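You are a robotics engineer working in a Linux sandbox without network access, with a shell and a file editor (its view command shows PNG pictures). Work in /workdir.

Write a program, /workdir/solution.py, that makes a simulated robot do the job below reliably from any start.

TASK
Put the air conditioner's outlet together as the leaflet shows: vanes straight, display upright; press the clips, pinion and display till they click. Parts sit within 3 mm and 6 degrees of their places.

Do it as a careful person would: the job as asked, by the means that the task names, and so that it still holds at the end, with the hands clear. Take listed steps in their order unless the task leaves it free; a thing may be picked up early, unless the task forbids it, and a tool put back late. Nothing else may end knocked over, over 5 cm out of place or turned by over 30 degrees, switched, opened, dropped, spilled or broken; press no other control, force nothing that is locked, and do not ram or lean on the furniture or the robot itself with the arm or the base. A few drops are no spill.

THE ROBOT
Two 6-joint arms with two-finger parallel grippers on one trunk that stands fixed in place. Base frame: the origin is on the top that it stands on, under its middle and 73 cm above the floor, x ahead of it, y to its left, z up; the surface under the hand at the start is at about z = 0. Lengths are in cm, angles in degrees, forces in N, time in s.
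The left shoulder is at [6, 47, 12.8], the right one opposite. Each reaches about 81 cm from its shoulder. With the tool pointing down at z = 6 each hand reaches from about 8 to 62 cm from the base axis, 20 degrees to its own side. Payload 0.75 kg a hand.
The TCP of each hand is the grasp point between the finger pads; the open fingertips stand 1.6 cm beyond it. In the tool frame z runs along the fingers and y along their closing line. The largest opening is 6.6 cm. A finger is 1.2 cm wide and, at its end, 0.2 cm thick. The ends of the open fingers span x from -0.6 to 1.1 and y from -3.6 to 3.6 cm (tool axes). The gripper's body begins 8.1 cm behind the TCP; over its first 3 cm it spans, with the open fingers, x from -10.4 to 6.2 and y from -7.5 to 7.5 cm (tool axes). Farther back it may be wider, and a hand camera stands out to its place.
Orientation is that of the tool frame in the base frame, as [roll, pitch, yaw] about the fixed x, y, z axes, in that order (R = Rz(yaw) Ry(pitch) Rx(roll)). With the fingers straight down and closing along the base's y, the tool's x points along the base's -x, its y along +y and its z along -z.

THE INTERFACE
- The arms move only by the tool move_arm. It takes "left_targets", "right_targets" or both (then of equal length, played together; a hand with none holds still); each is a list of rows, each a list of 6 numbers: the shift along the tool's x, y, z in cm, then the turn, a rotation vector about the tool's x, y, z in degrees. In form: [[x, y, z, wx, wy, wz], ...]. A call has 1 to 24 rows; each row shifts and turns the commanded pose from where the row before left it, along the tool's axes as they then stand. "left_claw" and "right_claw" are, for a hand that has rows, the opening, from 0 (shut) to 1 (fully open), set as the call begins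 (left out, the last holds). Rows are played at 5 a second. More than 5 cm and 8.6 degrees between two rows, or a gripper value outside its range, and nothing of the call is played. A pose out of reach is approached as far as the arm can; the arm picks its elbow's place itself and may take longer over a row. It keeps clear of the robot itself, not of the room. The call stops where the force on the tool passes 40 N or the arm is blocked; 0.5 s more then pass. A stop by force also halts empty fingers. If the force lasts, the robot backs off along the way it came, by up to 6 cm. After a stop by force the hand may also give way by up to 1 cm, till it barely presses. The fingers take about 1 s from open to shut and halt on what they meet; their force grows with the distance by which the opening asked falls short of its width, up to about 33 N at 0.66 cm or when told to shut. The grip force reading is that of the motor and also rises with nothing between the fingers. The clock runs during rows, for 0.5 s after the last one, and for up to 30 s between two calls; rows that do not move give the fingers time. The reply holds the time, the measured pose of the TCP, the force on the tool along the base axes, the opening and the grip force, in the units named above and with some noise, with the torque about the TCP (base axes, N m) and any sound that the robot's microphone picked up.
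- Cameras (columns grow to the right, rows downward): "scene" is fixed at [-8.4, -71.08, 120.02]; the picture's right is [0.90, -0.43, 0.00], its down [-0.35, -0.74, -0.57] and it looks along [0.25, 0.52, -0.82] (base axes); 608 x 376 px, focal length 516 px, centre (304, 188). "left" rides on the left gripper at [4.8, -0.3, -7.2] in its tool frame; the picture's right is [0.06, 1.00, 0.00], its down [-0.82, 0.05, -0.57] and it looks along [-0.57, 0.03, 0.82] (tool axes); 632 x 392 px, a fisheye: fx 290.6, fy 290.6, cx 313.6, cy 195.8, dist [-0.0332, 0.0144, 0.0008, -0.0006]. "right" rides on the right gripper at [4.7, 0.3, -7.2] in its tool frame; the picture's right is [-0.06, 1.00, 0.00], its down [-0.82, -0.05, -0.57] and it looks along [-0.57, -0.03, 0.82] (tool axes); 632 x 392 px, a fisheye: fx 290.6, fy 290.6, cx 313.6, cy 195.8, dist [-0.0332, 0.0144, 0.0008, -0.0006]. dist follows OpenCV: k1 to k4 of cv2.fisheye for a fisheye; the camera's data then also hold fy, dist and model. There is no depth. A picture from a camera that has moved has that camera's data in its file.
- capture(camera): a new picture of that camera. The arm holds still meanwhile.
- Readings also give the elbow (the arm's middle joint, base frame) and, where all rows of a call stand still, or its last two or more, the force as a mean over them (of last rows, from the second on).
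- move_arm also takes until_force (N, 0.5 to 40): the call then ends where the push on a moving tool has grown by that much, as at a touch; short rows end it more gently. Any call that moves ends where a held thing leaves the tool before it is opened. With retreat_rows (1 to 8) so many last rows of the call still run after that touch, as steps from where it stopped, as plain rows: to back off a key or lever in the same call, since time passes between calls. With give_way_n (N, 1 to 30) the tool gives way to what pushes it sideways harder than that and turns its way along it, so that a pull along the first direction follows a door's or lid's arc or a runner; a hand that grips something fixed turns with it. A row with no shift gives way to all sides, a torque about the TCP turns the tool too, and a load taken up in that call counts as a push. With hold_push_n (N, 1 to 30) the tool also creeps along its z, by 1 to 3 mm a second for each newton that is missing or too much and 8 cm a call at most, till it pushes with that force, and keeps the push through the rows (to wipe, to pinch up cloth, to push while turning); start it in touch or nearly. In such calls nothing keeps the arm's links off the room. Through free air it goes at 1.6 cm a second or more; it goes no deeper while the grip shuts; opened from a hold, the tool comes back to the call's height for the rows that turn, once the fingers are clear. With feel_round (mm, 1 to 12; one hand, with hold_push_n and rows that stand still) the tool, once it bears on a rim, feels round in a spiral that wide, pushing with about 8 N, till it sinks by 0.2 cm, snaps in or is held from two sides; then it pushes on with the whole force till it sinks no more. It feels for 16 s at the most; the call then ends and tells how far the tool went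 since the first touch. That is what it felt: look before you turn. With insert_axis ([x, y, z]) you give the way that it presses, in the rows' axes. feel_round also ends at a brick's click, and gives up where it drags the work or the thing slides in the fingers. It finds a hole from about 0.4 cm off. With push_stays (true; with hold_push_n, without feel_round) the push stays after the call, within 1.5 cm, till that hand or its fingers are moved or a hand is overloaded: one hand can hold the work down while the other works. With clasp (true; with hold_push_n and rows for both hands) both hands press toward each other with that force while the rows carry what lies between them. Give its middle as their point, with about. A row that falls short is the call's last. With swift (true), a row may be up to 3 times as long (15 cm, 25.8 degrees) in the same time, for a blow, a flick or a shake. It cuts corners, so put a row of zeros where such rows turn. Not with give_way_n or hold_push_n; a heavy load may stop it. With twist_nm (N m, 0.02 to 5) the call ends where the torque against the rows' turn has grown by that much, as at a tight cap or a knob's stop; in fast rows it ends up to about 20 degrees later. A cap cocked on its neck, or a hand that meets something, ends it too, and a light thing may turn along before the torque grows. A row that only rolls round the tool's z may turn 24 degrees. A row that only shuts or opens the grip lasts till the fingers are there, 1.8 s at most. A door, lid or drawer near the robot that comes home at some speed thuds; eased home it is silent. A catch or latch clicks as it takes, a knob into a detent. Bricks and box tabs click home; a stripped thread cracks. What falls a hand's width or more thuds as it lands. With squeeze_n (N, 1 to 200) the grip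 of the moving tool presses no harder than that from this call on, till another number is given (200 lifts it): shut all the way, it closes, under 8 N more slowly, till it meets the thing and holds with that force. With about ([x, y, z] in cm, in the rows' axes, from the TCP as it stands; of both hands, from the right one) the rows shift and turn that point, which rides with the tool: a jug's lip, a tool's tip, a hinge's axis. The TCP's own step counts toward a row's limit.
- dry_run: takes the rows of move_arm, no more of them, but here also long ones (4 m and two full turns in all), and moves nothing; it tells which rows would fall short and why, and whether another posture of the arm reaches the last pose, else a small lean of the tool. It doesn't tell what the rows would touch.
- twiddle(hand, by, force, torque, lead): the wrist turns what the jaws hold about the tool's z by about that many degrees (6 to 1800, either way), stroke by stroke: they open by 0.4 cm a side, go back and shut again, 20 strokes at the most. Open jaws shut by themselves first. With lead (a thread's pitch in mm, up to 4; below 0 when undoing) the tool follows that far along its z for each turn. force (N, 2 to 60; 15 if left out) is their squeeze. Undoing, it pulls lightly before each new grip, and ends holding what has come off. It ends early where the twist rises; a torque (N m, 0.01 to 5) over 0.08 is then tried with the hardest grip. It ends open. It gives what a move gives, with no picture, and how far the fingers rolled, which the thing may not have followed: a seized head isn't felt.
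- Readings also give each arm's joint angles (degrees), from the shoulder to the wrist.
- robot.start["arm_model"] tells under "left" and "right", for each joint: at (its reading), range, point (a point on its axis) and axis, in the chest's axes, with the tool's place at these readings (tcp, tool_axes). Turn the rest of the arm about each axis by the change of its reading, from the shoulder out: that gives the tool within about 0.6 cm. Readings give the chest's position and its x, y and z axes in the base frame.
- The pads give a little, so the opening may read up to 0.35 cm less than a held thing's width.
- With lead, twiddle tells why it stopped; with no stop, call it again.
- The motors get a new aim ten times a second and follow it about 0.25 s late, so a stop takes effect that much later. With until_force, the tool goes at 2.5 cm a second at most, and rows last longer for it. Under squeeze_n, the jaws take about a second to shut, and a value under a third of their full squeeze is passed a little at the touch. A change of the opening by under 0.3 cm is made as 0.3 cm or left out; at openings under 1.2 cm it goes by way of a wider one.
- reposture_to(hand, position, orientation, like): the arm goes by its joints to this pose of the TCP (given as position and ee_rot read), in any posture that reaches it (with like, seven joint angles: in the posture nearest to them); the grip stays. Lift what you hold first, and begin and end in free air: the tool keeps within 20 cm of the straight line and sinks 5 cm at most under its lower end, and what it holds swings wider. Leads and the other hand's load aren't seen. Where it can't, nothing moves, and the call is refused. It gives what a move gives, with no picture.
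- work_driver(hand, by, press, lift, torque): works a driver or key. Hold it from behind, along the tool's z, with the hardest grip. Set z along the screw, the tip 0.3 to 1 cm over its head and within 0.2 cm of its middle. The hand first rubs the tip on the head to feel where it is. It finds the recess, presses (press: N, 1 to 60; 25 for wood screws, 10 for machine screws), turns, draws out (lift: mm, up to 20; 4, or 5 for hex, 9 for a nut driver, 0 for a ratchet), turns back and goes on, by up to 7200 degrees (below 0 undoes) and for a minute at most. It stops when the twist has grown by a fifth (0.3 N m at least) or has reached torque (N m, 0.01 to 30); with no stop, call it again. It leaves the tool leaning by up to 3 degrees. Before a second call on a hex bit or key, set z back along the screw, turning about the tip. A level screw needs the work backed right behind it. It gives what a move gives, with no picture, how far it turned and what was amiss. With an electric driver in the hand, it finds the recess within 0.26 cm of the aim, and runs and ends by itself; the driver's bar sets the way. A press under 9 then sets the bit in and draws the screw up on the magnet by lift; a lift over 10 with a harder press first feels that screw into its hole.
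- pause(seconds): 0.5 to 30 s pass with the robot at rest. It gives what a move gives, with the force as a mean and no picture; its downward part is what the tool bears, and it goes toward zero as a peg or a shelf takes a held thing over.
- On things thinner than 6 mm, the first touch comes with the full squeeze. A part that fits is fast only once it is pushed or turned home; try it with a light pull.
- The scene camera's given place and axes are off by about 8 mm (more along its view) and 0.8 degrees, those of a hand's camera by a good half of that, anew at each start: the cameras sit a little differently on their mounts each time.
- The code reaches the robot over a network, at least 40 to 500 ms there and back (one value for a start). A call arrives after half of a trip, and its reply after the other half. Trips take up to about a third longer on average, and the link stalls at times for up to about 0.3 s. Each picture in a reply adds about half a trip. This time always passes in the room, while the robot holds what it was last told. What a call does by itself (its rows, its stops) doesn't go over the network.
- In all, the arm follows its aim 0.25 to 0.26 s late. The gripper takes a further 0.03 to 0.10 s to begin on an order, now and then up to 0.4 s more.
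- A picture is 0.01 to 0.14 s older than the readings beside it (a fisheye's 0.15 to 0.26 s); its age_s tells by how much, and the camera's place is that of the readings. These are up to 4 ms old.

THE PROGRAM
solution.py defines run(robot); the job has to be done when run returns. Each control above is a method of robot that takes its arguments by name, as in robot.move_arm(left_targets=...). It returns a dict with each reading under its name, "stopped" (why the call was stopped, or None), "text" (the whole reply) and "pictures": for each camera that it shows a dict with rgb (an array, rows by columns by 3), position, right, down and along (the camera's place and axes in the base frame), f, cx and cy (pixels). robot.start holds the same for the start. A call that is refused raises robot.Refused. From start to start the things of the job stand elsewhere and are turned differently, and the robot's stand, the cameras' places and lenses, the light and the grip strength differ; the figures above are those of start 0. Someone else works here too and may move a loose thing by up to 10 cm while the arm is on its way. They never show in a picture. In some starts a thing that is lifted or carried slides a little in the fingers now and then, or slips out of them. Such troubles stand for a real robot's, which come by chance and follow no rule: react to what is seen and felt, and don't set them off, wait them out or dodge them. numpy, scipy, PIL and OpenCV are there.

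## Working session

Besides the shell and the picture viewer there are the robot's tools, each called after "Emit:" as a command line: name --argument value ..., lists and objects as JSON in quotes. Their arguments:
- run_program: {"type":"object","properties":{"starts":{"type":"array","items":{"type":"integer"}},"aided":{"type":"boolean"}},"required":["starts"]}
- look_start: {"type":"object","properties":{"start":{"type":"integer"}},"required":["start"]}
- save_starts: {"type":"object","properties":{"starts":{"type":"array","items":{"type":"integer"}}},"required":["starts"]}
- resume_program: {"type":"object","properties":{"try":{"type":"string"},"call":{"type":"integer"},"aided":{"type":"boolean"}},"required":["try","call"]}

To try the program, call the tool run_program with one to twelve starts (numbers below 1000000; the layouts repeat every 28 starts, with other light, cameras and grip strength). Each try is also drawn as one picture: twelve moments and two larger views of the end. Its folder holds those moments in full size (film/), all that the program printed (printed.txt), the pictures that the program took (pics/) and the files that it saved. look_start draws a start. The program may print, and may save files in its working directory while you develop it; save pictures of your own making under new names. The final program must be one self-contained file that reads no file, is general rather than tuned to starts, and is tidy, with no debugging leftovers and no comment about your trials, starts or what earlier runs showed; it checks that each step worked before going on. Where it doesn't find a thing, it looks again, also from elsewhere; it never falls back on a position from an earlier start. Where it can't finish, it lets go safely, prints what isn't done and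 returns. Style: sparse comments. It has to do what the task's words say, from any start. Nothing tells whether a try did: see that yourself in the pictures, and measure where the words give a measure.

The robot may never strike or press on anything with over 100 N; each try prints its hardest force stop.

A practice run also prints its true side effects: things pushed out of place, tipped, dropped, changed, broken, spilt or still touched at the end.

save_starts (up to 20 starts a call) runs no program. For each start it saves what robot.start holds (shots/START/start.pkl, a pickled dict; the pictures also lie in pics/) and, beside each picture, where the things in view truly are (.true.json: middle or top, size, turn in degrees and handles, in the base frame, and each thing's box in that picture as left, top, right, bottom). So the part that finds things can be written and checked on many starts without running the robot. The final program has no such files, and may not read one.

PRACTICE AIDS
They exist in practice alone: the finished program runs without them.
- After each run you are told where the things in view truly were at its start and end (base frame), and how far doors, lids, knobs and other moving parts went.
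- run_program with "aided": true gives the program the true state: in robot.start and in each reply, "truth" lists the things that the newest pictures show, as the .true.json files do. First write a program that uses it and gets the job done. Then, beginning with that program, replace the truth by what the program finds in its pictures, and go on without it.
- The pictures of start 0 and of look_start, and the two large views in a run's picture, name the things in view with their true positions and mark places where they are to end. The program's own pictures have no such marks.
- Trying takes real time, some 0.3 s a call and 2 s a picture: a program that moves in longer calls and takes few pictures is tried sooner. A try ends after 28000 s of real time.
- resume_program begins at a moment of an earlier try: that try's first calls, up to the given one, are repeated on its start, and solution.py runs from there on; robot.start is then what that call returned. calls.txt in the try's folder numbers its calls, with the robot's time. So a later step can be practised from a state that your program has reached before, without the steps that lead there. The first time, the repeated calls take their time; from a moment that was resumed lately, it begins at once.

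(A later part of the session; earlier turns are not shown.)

```bash
cd /workdir && cat src/g_scout.py src/h_plan.py
```

```text
# ---------------------------------------------------------------- knowing where things are

class Scout(Bench):
    def finder(self, arm, view, but=None):
        return Finder(view, np.median(arm.tints, 0), self.housing, self.things(but)[1:])

    def nearer(self, point):
        return min(self.arms, key=lambda arm: norm(point[:2] - arm.shoulder[:2]))

    def tour(self, origin, swerve=0):
        """Looks over the table, outward from `origin`; yields each arm and view."""
        x, y = GRID[..., 0], GRID[..., 1]
        unseen = (x > -2) & (y < 44)
        while True:
            clear = np.min([b.distance(GRID.reshape(-1, 3) + .1 * Z) for b in (*self.fixtures[:3], self.leaflet)], 0)
            unseen &= clear.reshape(x.shape) > .5
            gain = cv2.blur(unseen.astype(np.float32), (45, 45)) * unseen
            if gain.max() < .06:
                return
            point = GRID.reshape(-1, 3)[(gain / (25 + norm(GRID - origin, axis=-1)) ** 2).argmax()]
            unseen &= norm(GRID - point, axis=-1) > 5
            arm = self.nearer(point)
            try:
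                self.overlook(arm, point, 28, arm.bearing(point) + swerve, 5)
            except Trouble:
                continue
            view = self.look(arm)
            rays = GRID.reshape(-1, 3) - view.eye
            plain = (cast(view.eye, unit(rays), view.covers + self.fixtures[:3])[1] < 0) & (norm(rays, axis=1) < 38)
            plain = plain.reshape(x.shape) & view.inside(view.project(GRID), 6)
            unseen &= cv2.erode(plain.astype(np.uint8), np.ones((7, 7), np.uint8)) == 0
            yield arm, view

    def survey(self):
        """Finds the leaflet, the rests, the tray and every part."""
        def finders():
            return (self.finder(arm, view) for arm, view in views)

        views = list(self.tour(np.array([25, -70, 0])))
        flap, = (p for p in self.parts if p.kind is FLAPS)
        self.leaflet.pose = move(100, 0, 0)
        self.assign(flap, [s for f in finders() for s in f.search(FLAP, FLAPS.usual, FLAPS.prop, most=2)])
        paper = overhead(finders(), (170, 162, 150), 0)
        paper = np.where(GRID[..., 0] > self.housing.middle[0] + 8, np.minimum(3 * paper + 1.5, 1), 0)
        if flap.pose is not None:
            paper[flap.distance(GRID.reshape(-1, 3) + flap.middle * Z).reshape(paper.shape) < 1] = -1
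            self.flap_rest.pose = flat(flap.pose)
        self.leaflet.pose = rectangle(paper, (12, 20.7), range(-20, 21)) @ move(-12.2, 0, 0)
        wood = overhead(finders(), WOOD, .8)
        rest = max((s for f in finders() for s in f.search(BAR_REST, VANES.usual, most=2)), default=None)
        if rest and rest.merit > .5:
            self.fixtures.append(Body(BAR_REST, rest.pose))
        self.find_tray(rectangle(wood, (8.15, 8.58), range(-90, 90, 3)))
        sightings = {kind: [] for kind in (DISPLAYS, MOTORS, PINIONS, CLIPS, BARS)}
        for finder in finders():
            for kind, found in sightings.items():
                found += finder.search(kind.shape, kind.usual, kind.prop)
        for kind, part in product(sightings, self.parts):
            if part.kind is kind:
                self.assign(part, sightings[kind])

    def find_tray(self, guess):
        vanes = [p for p in self.parts if p.kind is VANES]
        arm = self.nearer(guess[:3, 3])
        for swerve in (0, 50, -50):
            self.overlook(arm, guess[:3, 3], 30, arm.bearing(guess[:3, 3]) + swerve)
            finder = self.finder(arm, self.look(arm))
            middle = rectangle(overhead([finder], WOOD, .8), (8.15, 8.58), range(-90, 90, 3))
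            best = max(finder.check(FULL_TRAY, T @ turn(Z, a) @ move(-TRAY.centre[0], 0, 0), shift=.5)
                       for a in (0, 90, 180, 270) for T in (guess, middle))
            if best.merit > .45:
                self.tray = Body(TRAY, best.pose)
                self.fixtures.append(self.tray)
                for part, peg in zip(vanes, TRAY_PEGS):
                    part.pose = best.pose @ peg
                return
            guess = middle
        raise Trouble('the tray of vanes was not found')

    def stock(self):
        pegs = np.array([(self.tray.pose @ peg)[:3, 3] for peg in TRAY_PEGS])
        return [p for p in self.things() if p.shape is VANE and norm(pegs - p.pose[:3, 3], axis=1).min() < 1]

    def follow_tray(self, view):
        group = [self.tray, *self.stock()]
        others = [b for b in self.things() if b not in group]
        D, support, _ = fit(view, group, self.tray.middle, spread(np.eye(4), [.5, .5, .15], [.7, .7, 2.5]), others, tries=2)
        if support > .55:
            for body in group:
                body.pose = D @ body.pose

    def assign(self, part, sightings):
        """Takes the best of the sightings for the part. Doubtful ones are looked at from close by."""
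        tried = []
        for sighting in sorted(sightings, reverse=True):
            others = [p.middle for p in self.parts if p.kind is part.kind and p.pose is not None]
            if sighting.merit < .3 or len(tried) > 3:
                break
            if any(norm((sighting.middle - p)[:2]) < .4 * part.shape.radius + .6 for p in others + tried):
                continue
            part.pose = sighting.pose
            if sighting.merit > (.9 if part.kind.prop or part.fallen else .68) or self.inspect(part, least=.5):
                return True
            tried.append(sighting.middle)
            part.pose = None
        return False

    def inspect(self, part, swerve=0, least=.4):
        """Looks at a part from close by; says whether it is there."""
        arm = self.nearer(part.middle)
        yaw = arm.bearing(part.middle)
        if part.kind is FLAPS:
            yaw += wrap(heading(part.pose[:3, 0]) - yaw, 180)
        try:
            self.overlook(arm, part.middle, 16 + .6 * part.shape.radius, yaw + swerve)
        except Trouble:
            return False
        return self.track(arm, self.look(arm), part, .5, least)

    def track(self, arm, view, part, shift=.3, least=.4):
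        """Finds the part again in a view, at or near where it was."""
        if part in self.stock():
            self.follow_tray(view)
        finder = self.finder(arm, view, part)
        prop = max(part.kind.prop, 5 * part.fallen)
        best = finder.check(part.shape, part.pose, prop, shift, part.handled)
        if best.merit < .55:
            stances = part.shape.stances if part.handled else part.kind.usual
            found = finder.search(part.shape, stances, prop, part.middle, 13 + part.shape.radius)
            if part.handled and best.merit < .45:
                found.append(finder.check(part.shape, part.pose, 15, .8, True))
            best = max([best, *(s for s in found if s.merit > max(.5, best.merit + .08))])
        if best.merit > least:
            part.pose = best.pose
        return best.merit > least

    def seek(self, part):
        """Searches the table for a part that is not where it should be."""
        origin = self.housing.middle if part.lost_at is None else part.lost_at
        for swerve in (0, 70):
            for arm, view in self.tour(origin, swerve):
                finder = self.finder(arm, view)
                sightings = finder.search(part.shape, part.kind.usual, part.kind.prop)
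                if self.assign(part, sightings + finder.search(part.shape, part.shape.stances, 8)):
                    return
        raise Trouble('a %s was not found' % part.kind.name)


# ---------------------------------------------------------------- planning the way from the table to the seat

class Relief:
    """The heights of some bodies over the table, each grown by a margin."""

    CELL, CORNER, SIZE = .2, np.array([-20, -75]), np.array([500, 750])

    def __init__(self, bodies, margin):
        self.heights = np.full(self.SIZE, margin, np.float32)
        for body in bodies:
            for solid in body.shape.solids:
                corners = apply(body.pose, solid.corners)
                (i0, j0), (i1, j1) = self.cells(corners.min(0) - margin), self.cells(corners.max(0) + margin) + 1
                x, y = ((np.arange(a, b) + .5) * self.CELL + c for a, b, c in zip((i0, j0), (i1, j1), self.CORNER))
                n = solid.normals @ body.pose[:3, :3].T
                offsets = solid.offsets + n @ body.pose[:3, 3] + margin
                up = np.where(abs(n[:, 2]) < 1e-4, 1e-4, n[:, 2])
                z = (offsets - n[:, 0] * x[:, None, None] - n[:, 1] * y[:, None]) / up
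                top, patch = z[..., up > 0].min(-1), self.heights[i0:i1, j0:j1]
                patch[:] = np.where(top > z[..., up < 0].max(-1), np.maximum(patch, top), patch)

    def cells(self, points):
        return np.clip(((points[..., :2] - self.CORNER) / self.CELL).astype(int), 0, self.SIZE - 1)

    def under(self, points):
        cells = self.cells(points)
        return self.heights[cells[..., 0], cells[..., 1]]

    def cleared(self, points):
        return (points[..., 2] > self.under(points)).all(-1)

    def bare_spot(self, near, pull):
        """A roomy place on the table, drawn toward a point."""
        bare = (self.under(GRID) < 1.5) & (abs(GRID - (27, 0, 0)) < (23, 40, 1)).all(-1)
        room = np.minimum(cv2.distanceTransform(bare.astype(np.uint8), cv2.DIST_L2, 5) / 2, 6)
        return GRID.reshape(-1, 3)[(room - pull * norm(GRID - near, axis=-1)).argmax()]


FINGER_PROBES = Shape(fingers_shape(.02).solids, .45).points
PALM_PROBES = Shape(PALM.solids, 1.2).points
Place = namedtuple('Place', 'pose guided cost')
Step = namedtuple('Step', 'arm grasp width place end final')


class Planner(Scout):
    def seat_pose(self, seat):
        return self.housing.pose @ move(seat.at)

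    def efforts(self, kind, pose, reliefs, spare, chosen=True):
        """What it costs each arm to hold a part at `pose` with each grasp, the fingers `spare` wider."""
        grasps, (tight, loose, wide) = kind.grasps, reliefs
        T = pose @ grasps.poses
        lean, askew = np.degrees(np.arccos(np.clip(-T[:, 2, 2], -1, 1))), np.degrees(np.arcsin(np.minimum(abs(T[:, 2, 1]), 1)))
        efforts, openings = np.full((2, len(T)), np.inf), np.minimum(grasps.widths + spare, Arm.OPEN)
        i = np.flatnonzero(np.isfinite(grasps.costs) & (lean < 68) & (askew < 28) & chosen)
        if len(i):
            efforts[:, i] = [arm.strain(T[i], openings[i]) for arm in self.arms]
            efforts[:, i] += grasps.costs[i] + (lean[i] / 30) ** 2 + askew[i] / 10
            i = i[np.isfinite(efforts[:, i]).any(0)]
            turns, places = T[i, :3, :3].transpose(0, 2, 1), T[i, None, :3, 3]
            fingers = (FINGER_PROBES + openings[i, None, None] / 2 * np.sign(FINGER_PROBES) * Y) @ turns + places
            palm = PALM_PROBES @ turns + places
            free = tight.cleared(fingers) & wide.cleared(palm)
            efforts[:, i] += np.where(free, 2.0 * ~loose.cleared(fingers + .4 * Z) + 1.0 * ~wide.cleared(palm - .7 * Z), np.inf)
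        for arm, failed, blame in self.mishaps:
            alike = (norm(T[:, :3, 3] - failed[:3, 3], axis=1) < 2.5) & ((T[:, :3, :3] * failed[:3, :3]).sum((1, 2)) > 2.9)
            efforts[self.arms.index(arm)] += blame * alike
        return efforts

    def places(self, part, relief):
        """Where the part can be put down on its way."""
        found = []
        if part.kind is VANES:
            pegs = [self.tray.pose @ peg for peg in TRAY_PEGS] + [self.seat_pose(seat) for seat in VANE_SEATS]
            others = [p.pose[:3, 3] for p in self.things(part) if p.shape is VANE]
            found = [Place(T, True, 0) for T in pegs if all(norm(T[:3, 3] - p) > 2 for p in others)]
        if part.kind is FLAPS:
            found = [Place(self.flap_rest.pose @ move(0, 0, 1.45), False, 0)]
        spots = {tuple(relief.bare_spot((x, y, 0), pull))
                 for x, y, pull in ((12, 0, .6), (40, 0, .6), (13, -9, .4), (13, 9, .4), (30, -28, .3), (16, 24, .3))}
        stances, odds = part.shape.stances
        for stance, odd in zip(stances, odds):
            upright = stance[2, 2] > .95
            if upright or odd > .6 * odds.max() or stance[2, :3] @ part.pose[2, :3] > .95:
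                for spot, yaw in product(spots, range(0, 360, 20)):
                    pose = move(spot) @ turn(Z, yaw) @ stance
                    if (relief.under(apply(pose, part.shape.points[::7])) < 1.5).all():
                        found.append(Place(pose, False, 8 * (part.kind is VANES and upright)))
        return found

    def plan(self, part, seat, aside=False):
        """The first step of the cheapest way to bring a part to its seat; with `aside`, one that leads elsewhere."""
        kind, grasps, others = part.kind, part.kind.grasps, self.things(part)
        reliefs = [Relief(others, margin) for margin in (.12, .5, 1.0)]
        lean = np.degrees(np.arccos(np.clip(-grasps.poses[:, 2, 2], -1, 1)))
        places = [Place(self.seat_pose(seat) @ twin, True, 0) for twin in kind.twins]
        seats = len(places)
        puts = [self.efforts(kind, p.pose, reliefs, .5, grasps.fitting) + lean / 6 for p in places]
        first = self.efforts(kind, part.pose, reliefs, 1.0)
        for a, arm in enumerate(self.arms):
            if arm.held is part:
                unlike = (np.linalg.norm((arm.grip @ grasps.poses - np.eye(4)) * (3, 3, 3, 1), axis=(1, 2)))
                first[:] = np.inf
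                first[a, np.where(np.isfinite(grasps.costs), unlike, np.inf).argmin()] = 0
        takes, slips = [], {}
        if aside or (first + np.min(puts, 0)).min() > 8:
            places += [p for p in self.places(part, reliefs[2]) if not p.guided or
                       min(norm(p.pose[:3, 3] - T[:3, 3]) for T in (part.pose, places[0].pose)) > 1.5]
        for n, place in list(enumerate(places))[seats:]:
            takes.append(self.efforts(kind, place.pose, reliefs, 1.0))
            tips = np.arange(-kind.slop // 5, kind.slop // 5 + 1)
            put = np.array([np.roll(takes[-1].reshape(-1, len(PITCHES)), -k, 1).reshape(2, -1) + .3 * k * k for k in tips])
            slips[n] = tips[put.argmin(0)]
            puts.append(put.min(0) + place.cost + place.guided * np.where(grasps.fitting, lean / 6, 6))
        puts, left = np.array(puts), np.r_[np.zeros(seats), np.full(len(takes), np.inf)]
        for _ in range(4 if takes else 0):
            left[seats:] = 7 + (np.array(takes) + (puts + left[:, None, None]).min(0)).min((1, 2))
        left[:seats] += 1e3 * aside
        total = first + puts + left[:, None, None]
        n, a, g = np.unravel_index(total.argmin(), total.shape)
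        if total[n, a, g] > 500:
            return None
        tipped = g if n < seats else g - g % len(PITCHES) + (g + slips[n][a, g]) % len(PITCHES)
        end = places[n].pose @ grasps.poses[tipped] @ inv(grasps.poses[g])
        return Step(self.arms[a], grasps.poses[g], grasps.widths[g], places[n], end, n < seats)
```

```bash
cd /workdir && cat src/i_hands.py src/j_job.py; cat debug.py dev.py
```

```text
# ---------------------------------------------------------------- picking up and putting down

class Handler(Planner):
    def hover(self, arm, T, part):
        """Brings the hand over T, to where the open fingers clear everything."""
        self.park(self.arms[arm is self.left])
        for margin in (1.5, 3.5):
            for rise in np.arange(2, 9, .5):
                above = move(rise * Z) @ T
                above = move(max(margin - arm.leeway(above, arm.OPEN), 0) * arm.outward(T)) @ above
                if self.room(arm, above, arm.OPEN) > .9 and lowest(hand(above, arm.OPEN)) > part.middle[2] + 1.5:
                    break
            path = self.route(arm, above)
            if path:
                break
        self.follow(arm, path)

    def confirm(self, arm, part):
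        """Looks for the part under the hand. Says whether it lies as was thought."""
        before = part.pose
        if not self.track(arm, self.look(arm), part, least=.25 if part.faint else .4):
            part.faint = self.inspect(part, 40) or self.inspect(part, -40)
            if not part.faint:
                part.lose(part.middle)
            return False
        part.pose = min((part.pose @ twin for twin in part.kind.twins), key=lambda T: norm(gap(before, T)[3:]))
        moved = gap(before, part.pose, apply(before, part.shape.centre))
        return norm(moved[:3]) < .8 and norm(moved[3:5]) < 6 and (abs(moved[5]) < 8 or part.kind is PINIONS)

    def pick(self, part, step):
        """Takes hold of a part and lifts it. Returns False if it turned out to lie otherwise than was thought."""
        arm = step.arm
        self.hover(arm, part.pose @ step.grasp, part)
        if arm.width < arm.OPEN - .3:
            arm.set_fingers(arm.OPEN)
        if not self.confirm(arm, part):
            return False
        goal, others = part.pose @ step.grasp, self.things(part)
        openings = [min(step.width + spare, arm.OPEN) for spare in (1.8, 1.4, 1.0, .8)]
        roomy = [w for w in openings if clearance(hand(goal, w), others) > .35 and arm.leeway(goal, w) > 1]
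        arm.set_fingers(max(roomy, default=openings[-1]))
        self.check_descent(arm, goal)
        top = apply(part.pose, part.shape.corners)[:, 2].max()
        clear = move(max(top + .4 - lowest(hand(goal, arm.width)[:1]), .8) * Z) @ goal
        arm.play(arm.line(move(.7 * Z) @ clear, .7))
        arm.steer(clear, step=.35)
        if arm.steer(goal, step=.3, push=4) > .3:
            blame = 20 if arm.barred else 1.5
            arm.rise(3)
            raise Trouble('the fingers could not get round the ' + part.kind.name, blame)
        arm.relax()
        arm.set_fingers(0)
        part.seat, part.handled, part.faint = None, True, False
        if arm.empty or abs(arm.width + .1 - step.width) > .15 + .2 * step.width:
            arm.set_fingers(max(openings[-2], arm.width + .6))
            arm.rise(3)
            raise Trouble('the fingers missed the ' + part.kind.name, 1.5)
        arm.held, arm.grip, arm.support = part, inv(arm.pose) @ part.pose, None
        arm.grip = move(-apply(arm.grip @ step.grasp, PAD)[1] * Y) @ arm.grip
        lifted = move(2.4 * Z) @ arm.pose
        if part.pose[2, 3] > .5 and part.kind is VANES:
            arm.rise(.3)
            arm.steer(lifted, step=.4)
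        else:
            arm.rise(2.4)
        return True

    def match_grip(self, arm):
        """Looks how the part sits in the fingers. Returns how far it had turned, and how well the picture shows it."""
        view, things = self.look(arm), self.things()
        view.covers = hand(arm.pose, arm.width)[:1]
        if arm.empty:
            raise Trouble('the %s has slipped out' % arm.held.kind.name, 0)

        def match(shift, tilt, tries):
            cov = spread(arm.pose, shift, tilt)
            D = fit(view, self.load(arm), apply(arm.pose, PAD), cov, things, tries, (6, 4, 2.5))[0]
            return D, Outline(view, self.load(arm, D @ arm.pose), things).support(things)

        D, support = match([.02, .015, .04], [.4, 1, .4], 0) if arm.support else match([.12, .05, .1], [1.5, 3, 1.5], 2)
        usual = arm.support or .75
        for limit, shift, tilt in ((.87, .3, 8), (.6, .7, 25)):
            if support < limit * usual:
                loose, better = match([shift, .08, shift], [3, tilt, 3], 6)
                if better > max(support + .15, .7 * usual):
                    D, support = loose, better
        arm.grip, arm.support = inv(arm.pose) @ D @ arm.pose @ arm.grip, arm.support or support
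        return norm(rotvec(D)), support

    def feel_grip(self, arm):
        turned, support = self.match_grip(arm)
        if turned > 9 or support < .33:
            raise Trouble('the %s has slid in the fingers' % arm.held.kind.name, .5)

    def take_stock(self, arm):
        """After a mishap: finds out, over bare table, whether and how the part is still held."""
        part = arm.held
        with suppress(Trouble):
            if not arm.empty:
                self.stand_by(arm)
                arm.support = None
                if self.match_grip(arm)[1] < .45:
                    return self.shed(arm)
        part.pose = arm.pose @ arm.grip
        if arm.empty:
            arm.held = None
            part.lose(arm.pose[:3, 3])

    def let_go(self, arm):
        part = arm.held
        arm.relax()
        part.pose, arm.held = arm.pose @ arm.grip, None
        arm.set_fingers(min(arm.width + 1.1, arm.OPEN))
        top = apply(part.pose, part.shape.corners)[:, 2].max()
        arm.rise(max(top + 2 - lowest(hand(arm.pose, arm.width)[:1]), 2))
        arm.set_fingers(arm.OPEN)

    def stand_by(self, arm):
        relief = Relief(self.things(), 1.0)
        for near in (arm.pose[:3, 3], self.rest(arm)[:3, 3] * (1, .6, 0)):
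            spot = relief.bare_spot(near, .2)
            with suppress(Trouble):
                return self.travel(arm, move(spot + 7.5 * Z) @ facing(arm.bearing(spot)))

    def shed(self, arm):
        """Lowers what is held till it bears on something, however it sits in the fingers."""
        part = arm.held
        arm.steer(move((1.2 - arm.pose[2, 3]) * Z) @ arm.pose, step=.3, push=3)
        self.let_go(arm)
        part.lose(arm.pose[:3, 3])

    def set_down(self, step):
        arm, part = step.arm, step.arm.held
        self.travel(arm, move(2.5 * Z) @ step.end @ inv(arm.grip))
        self.check_descent(arm, step.end @ inv(arm.grip))
        self.feel_grip(arm)
        sunk = lowest([Body(part.shape, step.place.pose)]) - lowest([Body(part.shape, step.end)])
        goal = move(sunk * Z) @ step.end @ inv(arm.grip)
        arm.play(arm.line(move(1.2 * Z) @ goal, .5))
        arm.steer(move(.5 * Z) @ goal, step=.35)
        arm.steer(move(-.4 * Z) @ goal, push=2.5)
        self.let_go(arm)
        part.pose = step.place.pose

    def insert(self, step):
        """Lowers the held part onto what guides it. Where it bears on a rim, it is tried a little to the side."""
        arm, part, kind = step.arm, step.arm.held, step.arm.held.kind
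        heard, aside = arm.clicks, 0

        def over(height):
            return move(aside + height * Z) @ step.end @ inv(arm.grip)

        def height():
            return -gap(arm.pose, over(0), apply(arm.pose, foot))[2]

        self.travel(arm, over(kind.entry + 2.6))
        self.check_descent(arm, over(0))
        self.feel_grip(arm)
        arm.play(arm.line(over(kind.entry + 1.4), .5))
        part.offered = step.final
        for attempt in range(3 if kind in (FLAPS, PINIONS) else 6):
            foot, aside = arm.grip[:3, 3], apply(turn(Z, 137.5 * attempt), X) * .075 * attempt ** .5
            arm.steer(over(kind.entry + .8), foot, .3)
            self.feel_grip(arm)
            arm.steer(over(kind.entry + .15), foot, .15)
            arm.steer(over(kind.entry - .45), foot, .15, push=5)
            if kind is PINIONS and height() >= kind.entry - .17:
                arm.feel_round()
            if height() < kind.entry - .17:
                if kind is FLAPS:  # a push would slide it along its bearings
                    arm.steer(over(.07), foot, .15, push=4)
                else:
                    arm.steer(over(-.15), foot, .25, .3, push=4)
                if kind.clicks and step.final:
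                    part.clicked = arm.clicks > heard or arm.press(26, over(-.35))
                elif height() > .2:
                    arm.steer(over(-.15), foot, .15, .3, push=9)
                if part.clicked or height() < .25 + .15 * kind.clicks:
                    self.let_go(arm)
                    part.pose = step.end if part.clicked else part.pose
                    return
            arm.rise(kind.entry + 1.6 - height())
        raise Trouble('the %s would not go in' % kind.name, 10 if kind is FLAPS else 4)

    def tap_home(self, arm, part, grasp):
        """Presses on top of a part with the fingertips, till it clicks."""
        top = apply(part.pose, part.shape.hi * Z)
        goal = facing(heading(-(part.pose @ grasp)[:3, 0]))
        goal = move(top - apply(goal, PAD)) @ goal
        self.travel(arm, move(2 * Z) @ goal)
        arm.set_fingers(.3 * part.shape.radius)
        self.look(arm)
        heard = arm.clicks
        arm.play(arm.line(move(1.2 * Z) @ goal, .5))
        arm.steer(move(.4 * Z) @ goal, step=.3)
        arm.steer(move(-.4 * Z) @ goal, push=4)
        part.clicked = arm.clicks > heard or arm.press(36, move(-.7 * Z) @ goal)
        arm.rise(2.5)
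        arm.set_fingers(arm.OPEN)


# ---------------------------------------------------------------- the job

class Fitter(Handler):
    def error(self, part, seat):
        """The motion from a seat to where the part is."""
        ends = [self.seat_pose(seat) @ twin for twin in part.kind.twins]
        v = min((gap(end, part.pose, apply(end, part.shape.centre)) for end in ends), key=lambda v: norm(v[3:]))
        return v * (1, 1, 1, 1, 1, part.kind is not PINIONS)

    def in_place(self, part, seat):
        if part.pose is None:
            return False
        v = self.error(part, seat)
        return norm(v[:2]) < .22 and abs(v[2]) < .35 and norm(v[3:5]) < 4.5 and abs(v[5]) < 4

    def occupant(self, seat):
        return next((p for p in self.parts if p.seat is seat), None)

    def choose(self, seat):
        free = [p for p in self.parts if p.kind is seat.kind and p.seat is None]
        place = self.seat_pose(seat)[:3, 3]
        return min(free, key=lambda p: 1e3 if p.pose is None else norm(p.middle - place) - 20 * p.middle[2] * (p.kind is BARS))

    def advance(self, part, seat, aside=False):
        """Takes the part one step toward its seat. Returns the step if it was carried out."""
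        holder = next((arm for arm in self.arms if arm.held), None)
        if part.pose is None:
            self.seek(part)
        elif part.kind is FLAPS and not holder:
            if self.inspect(part) and not part.handled:
                self.flap_rest.pose = flat(part.pose)
        step = self.plan(part, seat, aside)
        if step is None:
            if holder:
                self.stand_by(holder)
                self.shed(holder)
            elif not self.inspect(part, 30):
                part.lose(part.middle)
            return None
        arm, stage = step.arm, part.pose
        try:
            if not arm.held:
                if not self.pick(part, step):
                    return None
                self.feel_grip(arm)
            stage = step.end
            (self.insert if step.place.guided else self.set_down)(step)
            if not part.clicked:
                self.confirm(arm, part)
            if step.final and part.kind.clicks and not part.clicked and self.in_place(part, seat):
                self.tap_home(arm, part, step.grasp)
            return step
        except Trouble as trouble:
            print(trouble)
            self.mishaps.append((arm, stage @ step.grasp, trouble.blame))
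            if arm.held:
                self.take_stock(arm)

    def mount(self, seat):
        part = self.choose(seat)
        for _ in range(20):
            step = self.advance(part, seat)
            if step and step.final:
                if part.clicked if part.kind.clicks else self.in_place(part, seat):
                    part.seat = seat
                    return
                self.mishaps.append((step.arm, step.end @ step.grasp, 1))
            if part.kind is BARS and part.offered and part.pose is not None:
                self.set_aside(part)
                self.secure([s for s in VANE_SEATS if s.at[1] * seat.at[1] > 0])
            part.offered = False
        raise Trouble('the %s could not be put in' % seat.name)

    def set_aside(self, part):
        seat = next(seat for seat in SEATS if seat.kind is part.kind)
        if not any(self.advance(part, seat, True) for _ in range(8)):
            raise Trouble('a %s could not be moved out of the way' % part.kind.name)

    def review(self, seats):
        """Looks at mounted parts again. Those that are off lose their seats."""
        middle = np.mean([self.seat_pose(seat)[:3, 3] for seat in seats], 0)
        arm = self.nearer(middle)
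        self.overlook(arm, middle, 21)
        view = self.look(arm)
        for part in filter(None, map(self.occupant, seats)):
            if not (part.clicked or self.track(arm, view, part, least=.3) and self.in_place(part, part.seat)):
                if not any(self.inspect(part, swerve, .3) and self.in_place(part, part.seat) for swerve in (30, -30)):
                    part.seat = None

    def secure(self, seats):
        """Mounts what is missing of these seats, till a last look finds all in place."""
        for _ in range(4):
            for seat in seats:
                if not self.occupant(seat):
                    self.mount(seat)
            self.review(seats)
            if all(map(self.occupant, seats)):
                return
        raise Trouble('some parts would not stay in place')

    def prepare(self):
        for arm in self.arms:
            self.calibrate(arm)
        self.settle_frame()
        self.survey()
        for part in self.things():
            if part in self.parts and (abs(apply(inv(self.housing.pose), part.middle)[:2]) < (7, 21)).all():
                self.set_aside(part)

    def assemble(self):
        for group in (SEATS[:4], SEATS[7:3:-1], SEATS[8:9], SEATS[9:10], SEATS[10:11]):
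            self.secure(group)
        for seat in SEATS[11:]:
            self.mount(seat)
        for group in (SEATS[8:9], SEATS[9:10]):
            self.secure(group)

    def withdraw(self):
        for arm in self.arms:
            if arm.held:
                self.stand_by(arm)
                self.shed(arm)
            with suppress(Trouble):
                self.park(arm)


def run(robot):
    fitter = Fitter(robot)
    try:
        fitter.prepare()
        fitter.assemble()
    except (Trouble, robot.Refused) as trouble:
        print('Stopped:', trouble)
    fitter.withdraw()
< truncated lines 338-348 >
...f(self); DBG['n']+=1; DBG['calls']+=1; v.number=DBG['n']; v.side=self.side; v.width=self.width; v.fits=[]
    DBG['views'].append(dict(n=v.number,call=DBG['calls'],side=v.side,width=v.width,view=v,fits=v.fits,tag='',pic=dict(rgb=cv2.imencode('.jpg',v.rgb,[1,97,cv2.IMWRITE_JPEG_SAMPLING_FACTOR,cv2.IMWRITE_JPEG_SAMPLING_FACTOR_444])[1],f=v.focal[0],fy=v.focal[1],cx=v.centre[0],cy=v.centre[1],dist=v.dist,model='fisheye')))
    for l in DBG['views'][:-1]: _close(l)
    return v
def _close(l):
    if 'view' in l:
        v=l.pop('view'); l['pose']=v.pose; l['tool']=v.pose@inv(getattr(DBG['bench'],v.side).mount); b=DBG['bench']
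        l['parts']=[p.pose for p in b.parts]
Arm.capture=_cap
def _init(self,robot,f=Bench.__init__): DBG['bench']=self; f(self,robot)
Bench.__init__=_init
def fit(view,bodies,about,cov,*a,f=fit,**k):
    r=f(view,bodies,about,cov,*a,**k); n=NAMES.get(id(bodies[0].shape),'F')
    view.fits.append((n,inv(view.pose)@r[0]@bodies[0].pose,r[1])); return r
def _look(self,arm,f=Bench.look):
    before=arm.predict(arm.q); v=f(self,arm)
    if v.fits:
        n,T,s=v.fits[0]; p=apply(arm.pose,PAD)
        log('[%d %s c%d H %.2f d%s]'%(v.number,arm.side[0],DBG['calls'],s,10*gap(before,arm.pose,p)[:3]))
    else: log('[%d %s c%d]'%(v.number,arm.side[0],DBG['calls']))
    return v
Bench.look=_look
def _read(self,reply,f=Arm.read):
    f(self,reply); DBG['calls']+=1; DBG['t']=reply.get('clock',0)
    DBG.setdefault('reads',[]).append((self.side,self.q,getattr(self,'aim',self.q),self.force,self.moment,self.pose,DBG['calls']))
    t=reply.get('text','') if reply is not self.robot.start else ''
    extra=[l for l in t.split('\n') if l and ('short' in l or not l.startswith(('left','right','chest','clock')))]
    if reply.get('stopped') or (extra and (extra!=DBG.get('extra') or 'heard' in t)): log('   REPLY',self.side,reply.get('stopped'),extra)
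    DBG['extra']=extra
Arm.read=_read
def _check(self,shape,pose,*a,f=Finder.check,**k):
    s=f(self,shape,pose,*a,**k)
    if DBG.get('checks'): log('     check',NAMES.get(id(shape)),'%.2f sup %.2f shown %.2f'%(s.merit,self.view.fits[-1][2],s.shown),gap(pose,s.pose,s.middle),s.middle)
    return s
Finder.check=_check
def _track(self,arm,view,part,*a,f=Scout.track,**k):
    DBG['checks']=True; r=f(self,arm,view,part,*a,**k); DBG['checks']=False; return r
Scout.track=_track
def _grip(self,arm,f=Handler.match_grip):
    g=arm.grip; n=len(DBG['views'])
    r=(0,0)
    try: r=f(self,arm); return r
    finally: log('     grip %.2f of'%r[1],' '.join('%.2f'%x[2] for x in DBG['views'][n]['fits'] if x[0]!='HOUSING'),gap(g,arm.grip,PAD),'w %.2f'%arm.width)
Handler.match_grip=_grip
def _shift(self,v,about,free=False,f=Arm.shift):
    p=apply(inv(self.pose),about); r=f(self,v,about,free); v=np.array(v,float); T=DBG.get('goal'); m=None
    if T is not None:
        m=gap(T,self.pose,apply(T,p)); R=turn(Z,self.bearing(about))[:3,:3]; m[:3]=m[:3]@R*10; v[:3]=v[:3]@R*10
        DBG['steps'].append((DBG.get('steer'),self.side,v,m,self.force,self.push))
        log('        cmd %5.1f %5.1f %5.1f | off %5.1f %5.1f %5.1f  %5.1f %5.1f %5.1f | F %5.1f %5.1f %5.1f b %.1f push %.1f'%(*v[:3],*m,*(self.force@R),self.burden,self.push))
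    return r
Arm.shift=_shift
def _steer(self,T,point=PAD,step=.2,gain=.7,push=None,f=Arm.steer):
    DBG['goal']=T; DBG['steer']=DBG.get('steer',0)+1; m=gap(T,self.pose,apply(T,point)); m[:3]=m[:3]@turn(Z,self.bearing(T[:3,3]))[:3,:3]*10
    log('      steer step',step,'push',push,'from',m.round(1)); return f(self,T,point,step,gain,push)
Arm.steer=_steer
def _ft(self,view,f=Scout.follow_tray):
    T=self.tray.pose; f(self,view); log('     tray %.2f'%view.fits[-1][2],gap(T,self.tray.pose,self.tray.middle))
Scout.follow_tray=_ft
def _plan(self,part,seat,aside=False,f=Planner.plan):
    s=f(self,part,seat,aside)
    if s is None: log('NO PLAN',seat.name,part.middle); return s
    log('PLAN %s t%.0f c%d %s from %s lean %s w %.2f -> %s lean %s slop %.0f up %.0f %s'%(seat.name,DBG['t'],DBG['calls'],s.arm.side,part.middle.round(1),lean_of(part.pose@s.grasp),s.width,s.end[:3,3].round(1),lean_of(s.end@s.grasp),norm(gap(s.end,s.place.pose)[3:]),angle(s.place.pose[:3,2],Z),'SEAT' if s.final else 'peg' if s.place.guided else ''))
    return s
Planner.plan=_plan
def _err(self,part,seat,f=Fitter.error):
    r=f(self,part,seat); log('ERROR',seat.name,r); return r
Fitter.error=_err
def _fing(self,opening,*a,f=Arm.set_fingers,**k):
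    z=self.pose; f(self,opening,*a,**k); log('     fingers %.2f -> %.2f f %.0f moved'%(opening,self.width,self.reply[self.side+'_gripper_force']),(10*gap(z,self.pose)[:3]).round(1))
Arm.set_fingers=_fing
for _c,_n in ((Handler,'let_go'),(Handler,'insert'),(Handler,'set_down'),(Arm,'press'),(Arm,'feel_round'),(Handler,'tap_home'),(Handler,'shed'),(Handler,'take_stock'),(Fitter,'review'),(Scout,'seek'),(Scout,'inspect'),(Arm,'rise')):
    def _w(self,*a,f=getattr(_c,_n),n=_n,**k): log('   >',n); return f(self,*a,**k)
    setattr(_c,_n,_w)
def dump():
    b=DBG['bench']
    for l in DBG['views']: _close(l)
    pickle.dump(dict(H=b.housing.pose,views=DBG['views'],steps=DBG['steps'],reads=DBG['reads'],tints={a.side:np.median(a.tints,0) for a in b.arms if a.tints},parts=[(p.kind.name,p.pose) for p in b.parts],fixtures=[(NAMES.get(id(f.shape)),f.pose) for f in b.fixtures],leaflet=b.leaflet.pose),open('log.pkl','wb'))
    import resource; print('MB %d cpu %.0f calls %d pics %d clock %.0f'%(resource.getrusage(0).ru_maxrss/1024,time.process_time(),DBG['calls'],len(DBG['views']),DBG['t']))
def run(robot,f=run):
    try: f(robot)
    except Exception: log(traceback.format_exc()); print(traceback.format_exc()[-250:])
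    finally: dump()

def _allowed(self,arm,path,f=Bench.allowed):
    r=f(self,arm,path)
    if not r: log('     not allowed',arm.side,arm.predict(path[-1])[:3,3].round(1))
    return r
Bench.allowed=_allowed
import glob,pickle,sys,json,os,time
sys.path.insert(0,"/workdir")
for _f in sorted(glob.glob('/workdir/src/[a-y]_*.py')): exec(compile(open(_f).read(),_f,'exec'))
from tools_m import montage
np.set_printoptions(suppress=True,precision=2,linewidth=170)
def draw(view,bodies,others=(),box_=None,s=2,g=.7,label='',col=True):
    im=(255*(view.rgb[:,:,::-1]/255.)**g).astype(np.uint8)
    x0,y0,x1,y1=box_ or (0,0,im.shape[1],im.shape[0])
    im=cv2.copyMakeBorder(im,200,200,200,200,0)[y0+200:y1+200,x0+200:x1+200]
    im=cv2.resize(im,None,fx=s,fy=s,interpolation=cv2.INTER_CUBIC)
    if bodies:
        o=Outline(view,bodies,others,limit=9999)
        if len(o):
            off,q=o.candidates(2); ok=((q>.25)&(abs(off)<1.2)).any(1)
            for p,k in zip(o.pixels,ok):
                u=((p-(x0,y0)+.5)*s-.5).round().astype(int)
                if 0<=u[0]<im.shape[1]-1 and 0<=u[1]<im.shape[0]-1: im[u[1]:u[1]+1+(s>2.5),u[0]:u[0]+1+(s>2.5)]=(0,255,0) if k else (0,0,255)
    cv2.putText(im,str(label),(4,16),0,.55,(0,255,255),2)
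    return im
def around(view,P,r):
    u=view.project(P).round().astype(int); u=np.clip(u,0,view.size); return (u[0]-r,u[1]-r,u[0]+r,u[1]+r)
def reading(r,h):
    T=move(r[h+'_position']); T[:3,:3]=Rotation.from_euler('xyz',r[h+'_ee_rot'],degrees=True).as_matrix(); return T
def bundle(make,par,free,items,rounds=(4,3,2.5,2.5),sig=.15,verbose=True,spacing=.12):
    """items: dicts view, poses (list), others, cov (prior on each item's common motion), about. Refines par & poses."""
    par=dict(par); p0=np.array([par[k] for k in free]); n=len(free)
    for it in items: it.setdefault('v',np.zeros(6))
    for span in rounds:
        S=Shape(make(par),spacing); dP=[]
        for k in free:
            q=dict(par); q[k]+=1e-3; dP.append((Shape(make(q),spacing,S.counts).points-S.points)/1e-3)
        dP=np.array(dP); data=[]
        for it in items:
            bs=[Body(S,T) for T in it['poses']]; o=Outline(it['view'],bs,it.get('others',()))
            if len(o)<20: data.append(None); continue
            J=o.sensitivity(it['about']); Rs=np.array([T[:3,:3] for T in it['poses']])[o.owner]
            Jp=np.einsum('ni,nij,knj->nk',J[:,:3],Rs,dP[:,o.index]); data.append((o,o.candidates(span),J,Jp))
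        x=np.zeros(n+6*len(items)); cur=np.array([par[k] for k in free])
        for sg in np.linspace(span*.6,span*.3,5):
            H=np.zeros((len(x),len(x))); b=np.zeros(len(x)); H[:n,:n]=np.eye(n)/sig**2; b[:n]=-(cur+x[:n]-p0)/sig**2
            for i,(it,d) in enumerate(zip(items,data)):
                sl=np.r_[n+6*i:n+6*i+6]; pr=np.linalg.inv(it['cov']); H[np.ix_(sl,sl)]+=pr; b[sl]-=pr@(it['v']+x[sl])
                if d is None: continue
                o,f,J,Jp=d; idx=np.r_[:n,sl]; A=np.hstack([Jp,J]); m,w=o.match(f,A@x[idx],sg); w=w*.4
                H[np.ix_(idx,idx)]+=(A.T*w)@A; b[idx]+=A.T@(w*m)
            x+=np.linalg.solve(H,b)
        for k,d in zip(free,x): par[k]+=d
        for i,it in enumerate(items):
            v=x[n+6*i:n+6*i+6]; D=nudge(v,it['about']); it['poses']=[D@T for T in it['poses']]; it['v']=it['v']+v
    sd=np.sqrt(np.diag(np.linalg.inv(H)))[:n]
    S=Shape(make(par),spacing)
    if verbose:
        print(' '.join('%s=%.3f(%d)'%(k,par[k],1000*e) for k,e in zip(free,sd)))
        print('support',np.array([Outline(it['view'],[Body(S,T) for T in it['poses']],it.get('others',())).support() for it in items]))
    return par,S
def bundle2(make,par,free,groups,rounds=(4,3,2.5,2.5),sig=.15,spacing=.12):
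    """groups: dict(views=[(view,arg)], pose, cov, about); make(par,arg) -> solids."""
    par=dict(par); p0=np.array([par[k] for k in free]); n=len(free)
    for g in groups: g.setdefault('v',np.zeros(6))
    for span in rounds:
        cache={}; data=[]
        for i,g in enumerate(groups):
            for v,arg in g['views']:
                if arg not in cache:
                    S=Shape(make(par,arg),spacing); cache[arg]=S,np.array([(Shape(make({**par,k:par[k]+1e-3},arg),spacing,S.counts).points-S.points)/1e-3 for k in free])
                S,dP=cache[arg]; o=Outline(v,[Body(S,g['pose'])],g.get('others',()))
                if 'keep' in g:
                    k=g['keep'](S.points[o.index])
                    for a in ('points','normals','pixels','contrast','strength','owner','index','weight'): setattr(o,a,getattr(o,a)[k])
                if len(o)<20: continue
                J=o.sensitivity(g['about']); data.append((i,o,o.candidates(span),np.hstack([np.einsum('ni,ij,knj->nk',J[:,:3],g['pose'][:3,:3],dP[:,o.index]),J])))
        x=np.zeros(n+6*len(groups)); cur=np.array([par[k] for k in free])
        for sg in np.linspace(span*.6,span*.3,5):
            H=np.zeros((len(x),len(x))); b=np.zeros(len(x)); H[:n,:n]=np.eye(n)/sig**2; b[:n]=-(cur+x[:n]-p0)/sig**2
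            for i,g in enumerate(groups):
                sl=np.r_[n+6*i:n+6*i+6]; pr=np.linalg.inv(g['cov']); H[np.ix_(sl,sl)]+=pr; b[sl]-=pr@(g['v']+x[sl])
            for i,o,f,A in data:
                idx=np.r_[:n,n+6*i:n+6*i+6]; m,w=o.match(f,A@x[idx],sg); w=w*.4
                H[np.ix_(idx,idx)]+=(A.T*w)@A; b[idx]+=A.T@(w*m)
            x+=np.linalg.solve(H,b)
        for k,d in zip(free,x): par[k]+=d
        for i,g in enumerate(groups):
            v=x[n+6*i:n+6*i+6]; g['pose']=nudge(v,g['about'])@g['pose']; g['v']=g['v']+v
    sd=np.sqrt(np.diag(np.linalg.inv(H)))[:n]
    print(' '.join('%s=%.3f(%d)'%(k,par[k],1000*e) for k,e in zip(free,sd)))
    print('support',np.array([o.support() for i,o,f,A in data]))
    return par
def load_views(run):
    d=pickle.load(open(f'/workdir/runs/{run}/log.pkl','rb')); out=[]
    for l in d['views']:
        if run<'017' and 0: l['pose']=move(0,0,.3)@l['pose']; l['tool']=move(0,0,.3)@l['tool']
        v=View(dict(l['pic'],rgb=cv2.imdecode(l['pic']['rgb'],1)),l['pose']); v.covers=hand(l['tool'],l['width'])[:1]; v.side=l['side']; v.tool=l['tool']; v.tag=l['tag']; out.append(v)
    return d['H'],out
def truth(start):
    out={}
    for c in ('scene','left','right'):
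        for t in json.load(open(f'/workdir/shots/{start%28}/pics/000_{c}.true.json'))['things']: out[t['name'],tuple(t['centre'])]=t
    return list(out.values())
def tri(*obs):
    A=np.zeros((3,3)); b=np.zeros(3)
    for v,p in obs:
        d=v.rays(np.array(p,float)); M=np.eye(3)-np.outer(d,d); A+=M; b+=M@v.eye
    return np.linalg.solve(A,b)
def scene(start):
    return View(pickle.load(open(f'/workdir/shots/{start}/start.pkl','rb'))['pictures']['scene'])
def plot(series,w=460,h=300,title=''):
    im=np.full((h,w,3),255,np.uint8); al=np.concatenate([np.ravel(s) for s in series]); lo,hi=al.min(),al.max()+1e-9
    step=10**np.floor(np.log10(hi-lo)-.3)
    for t in np.arange(np.ceil(lo/step),hi/step)*step:
        y=int(h-10-(t-lo)/(hi-lo)*(h-30)); cv2.line(im,(0,y),(w,y),(225,225,225)); cv2.putText(im,'%g'%round(t,4),(0,y),0,.35,(90,90,90))
    for s,c in zip(series,[(0,0,0),(0,0,220),(220,0,0),(0,150,0),(200,0,200),(0,150,200)]):
        p=np.c_[np.linspace(35,w-5,len(s)),h-10-(np.array(s)-lo)/(hi-lo)*(h-30)].astype(int); cv2.polylines(im,[p],False,c,1,cv2.LINE_AA)
        for u in p: cv2.circle(im,tuple(u),2,c,-1)
    cv2.putText(im,title,(60,14),0,.5,(0,0,0)); return im
SH=dict(HOUSING=HOUSING,VANE=VANE,BAR=BAR,FLAP=FLAP,CLIP=CLIP,MOTOR=MOTOR,PINION=PINION,DISPLAY=DISPLAY,FULL_TRAY=FULL_TRAY,BAR_REST=BAR_REST,TRAY=TRAY)
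def getview(d,n):
    l=d['views'][n]; v=View(dict(l['pic'],rgb=cv2.imdecode(l['pic']['rgb'],1)),l['pose']); v.covers=hand(l['tool'],l['width'])[:1]; v.side=l['side']; v.tool=l['tool']; v.fits=l['fits']; return v
def loadrun(run): return pickle.load(open(f'/workdir/runs/{run}/log.pkl','rb'))
def show(run,ns,r=90,s=2.5,cols=4,k=None,full=False,out='tmp/m.png'):
    d=loadrun(run); ims=[]
    for n in ns:
        v=getview(d,n); fs=[f for f in v.fits if f[0] not in('HOUSING','F','TRAY')]
        f=(fs[k] if k is not None else max(fs,key=lambda f:f[2])) if fs else None
        b=[Body(SH[f[0]],v.pose@f[1])] if f else []
        ims.append(draw(v,b,v.covers,None if full or not b else around(v,b[0].middle,r),s=s,label='%d %s'%(n,'%s %.2f'%(f[0],f[2]) if f else '')))
    montage(ims,cols,out)
class Fake:
    def __init__(s,st): s.start=pickle.load(open(f'/workdir/shots/{st%28}/start.pkl','rb'))
    def dry_run(s,**k): return dict(text='')
def bench(run,n=None):
    """The state of a run at its picture n (or at its end)."""
    d=loadrun(run); b=Fitter(Fake(int(run.split('start')[1]))); b.housing=Body(HOUSING,d['H']); b.leaflet.pose=d['leaflet']
    for p,T in zip(b.parts,[T for _,T in d['parts']] if n is None else d['views'][n]['parts']): p.pose=T
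    b.fixtures+=[Body(SH[k],T) for k,T in d['fixtures'][3:] if k in SH]; b.flap_rest.pose=next((T for k,T in d['fixtures'][3:] if k not in SH),b.flap_rest.pose); b.tray=next((f for f in b.fixtures if f.shape is TRAY),None)
    for a in b.arms:
        a.tints=[d['tints'][a.side]]
        l=[l for l in d['views'][:None if n is None else n+1] if l['side']==a.side][-1]; a.q=a.solve(l['tool']); a.pose=a.predict(a.q); a.width=l['width']; a.mount=inv(l['tool'])@l['pose']
    return b,d
```

```bash
cd /workdir && tail -14 src/j_job.py; head -14 debug.py; ls runs | grep 029; grep -v "  cmd\|steer\|fingers [0-9]\|> rise" runs/029*start79/log.txt | tail -30
```

```text
            with suppress(Trouble):
                self.park(arm)


def run(robot):
    fitter = Fitter(robot)
    try:
        fitter.prepare()
        fitter.assemble()
    except (Trouble, robot.Refused) as trouble:
        print('Stopped:', trouble)
    fitter.withdraw()
    missing = [seat.name for seat in SEATS if not fitter.occupant(seat)]
    print('Not done: ' + ', '.join(missing) if missing else 'The outlet is put together.')
import pickle,time,traceback,os,sys,builtins
np.set_printoptions(suppress=True,precision=2,linewidth=200)
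NAMES={id(globals()[n]):n for n in 'HOUSING VANE BAR FLAP CLIP MOTOR PINION DISPLAY FULL_TRAY BAR_REST TRAY'.split()}
DBG=dict(n=-1,calls=0,views=[],bench=None,log=open('log.txt','w'),t=0,steps=[])
def log(*a): DBG['log'].write(' '.join(str(x) for x in a)+'\n'); DBG['log'].flush()
def print(*a): log('##',*a); builtins.print(*a)
def lean_of(T): return round(float(np.degrees(np.arctan2(-T[2, 0], -T[2, 2])))), round(float(np.degrees(np.arcsin(np.clip(abs(T[2, 1]), 0, 1)))))
def _cap(self,f=Arm.capture):
    v=f(self); DBG['n']+=1; DBG['calls']+=1; v.number=DBG['n']; v.side=self.side; v.width=self.width; v.fits=[]
    DBG['views'].append(dict(n=v.number,call=DBG['calls'],side=v.side,width=v.width,view=v,fits=v.fits,tag='',pic=dict(rgb=cv2.imencode('.jpg',v.rgb,[1,97,cv2.IMWRITE_JPEG_SAMPLING_FACTOR,cv2.IMWRITE_JPEG_SAMPLING_FACTOR_444])[1],f=v.focal[0],fy=v.focal[1],cx=v.centre[0],cy=v.centre[1],dist=v.dist,model='fisheye')))
    for l in DBG['views'][:-1]: _close(l)
    return v
def _close(l):
    if 'view' in l:
029_start78
029_start79
029_start80
029_start81
029_start82
029_start85
029_start86
029_start87
    self.assign(flap, [s for f in finders() for s in f.search(FLAP, FLAPS.usual, FLAPS.prop, most=2)])
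    ~~~~~~~~~~~^^^^^^^^^^^^^^^^^^^^^^^^^^^^^^^^^^^^^^^^^^^^^^^^^^^^^^^^^^^^^^^^^^^^^^^^^^^^^^^^^^^^^^^
  File "solution.py", line 1482, in assign
    if sighting.merit > (.9 if part.kind.prop or part.fallen else .68) or self.inspect(part, least=.5):
                                                                          ~~~~~~~~~~~~^^^^^^^^^^^^^^^^
  File "solution.py", line 2075, in _w
    def _w(self,*a,f=getattr(_c,_n),n=_n,**k): log('   >',n); return f(self,*a,**k)
                                                                     ~^^^^^^^^^^^^^
  File "solution.py", line 1498, in inspect
    return self.track(arm, self.look(arm), part, .5, least)
           ~~~~~~~~~~^^^^^^^^^^^^^^^^^^^^^^^^^^^^^^^^^^^^^^
  File "solution.py", line 2039, in _track
    DBG['checks']=True; r=f(self,arm,view,part,*a,**k); DBG['checks']=False; return r
                          ~^^^^^^^^^^^^^^^^^^^^^^^^^^^
  File "solution.py", line 1502, in track
    if part in self.stock():
               ~~~~~~~~~~^^
  File "solution.py", line 1461, in stock
    pegs = np.array([(self.tray.pose @ peg)[:3, 3] for peg in TRAY_PEGS])
                      ^^^^^^^^^^^^^^
AttributeError: 'NoneType' object has no attribute 'pose'

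## f.stock():
               ~~~~~~~~~~^^
  File "solution.py", line 1461, in stock
    pegs = np.array([(self.tray.pose @ peg)[:3, 3] for peg in TRAY_PEGS])
                      ^^^^^^^^^^^^^^
AttributeError: 'NoneType' object has no attribute 'pose'

## MB 218 cpu 24 calls 184 pics 55 clock 328
```

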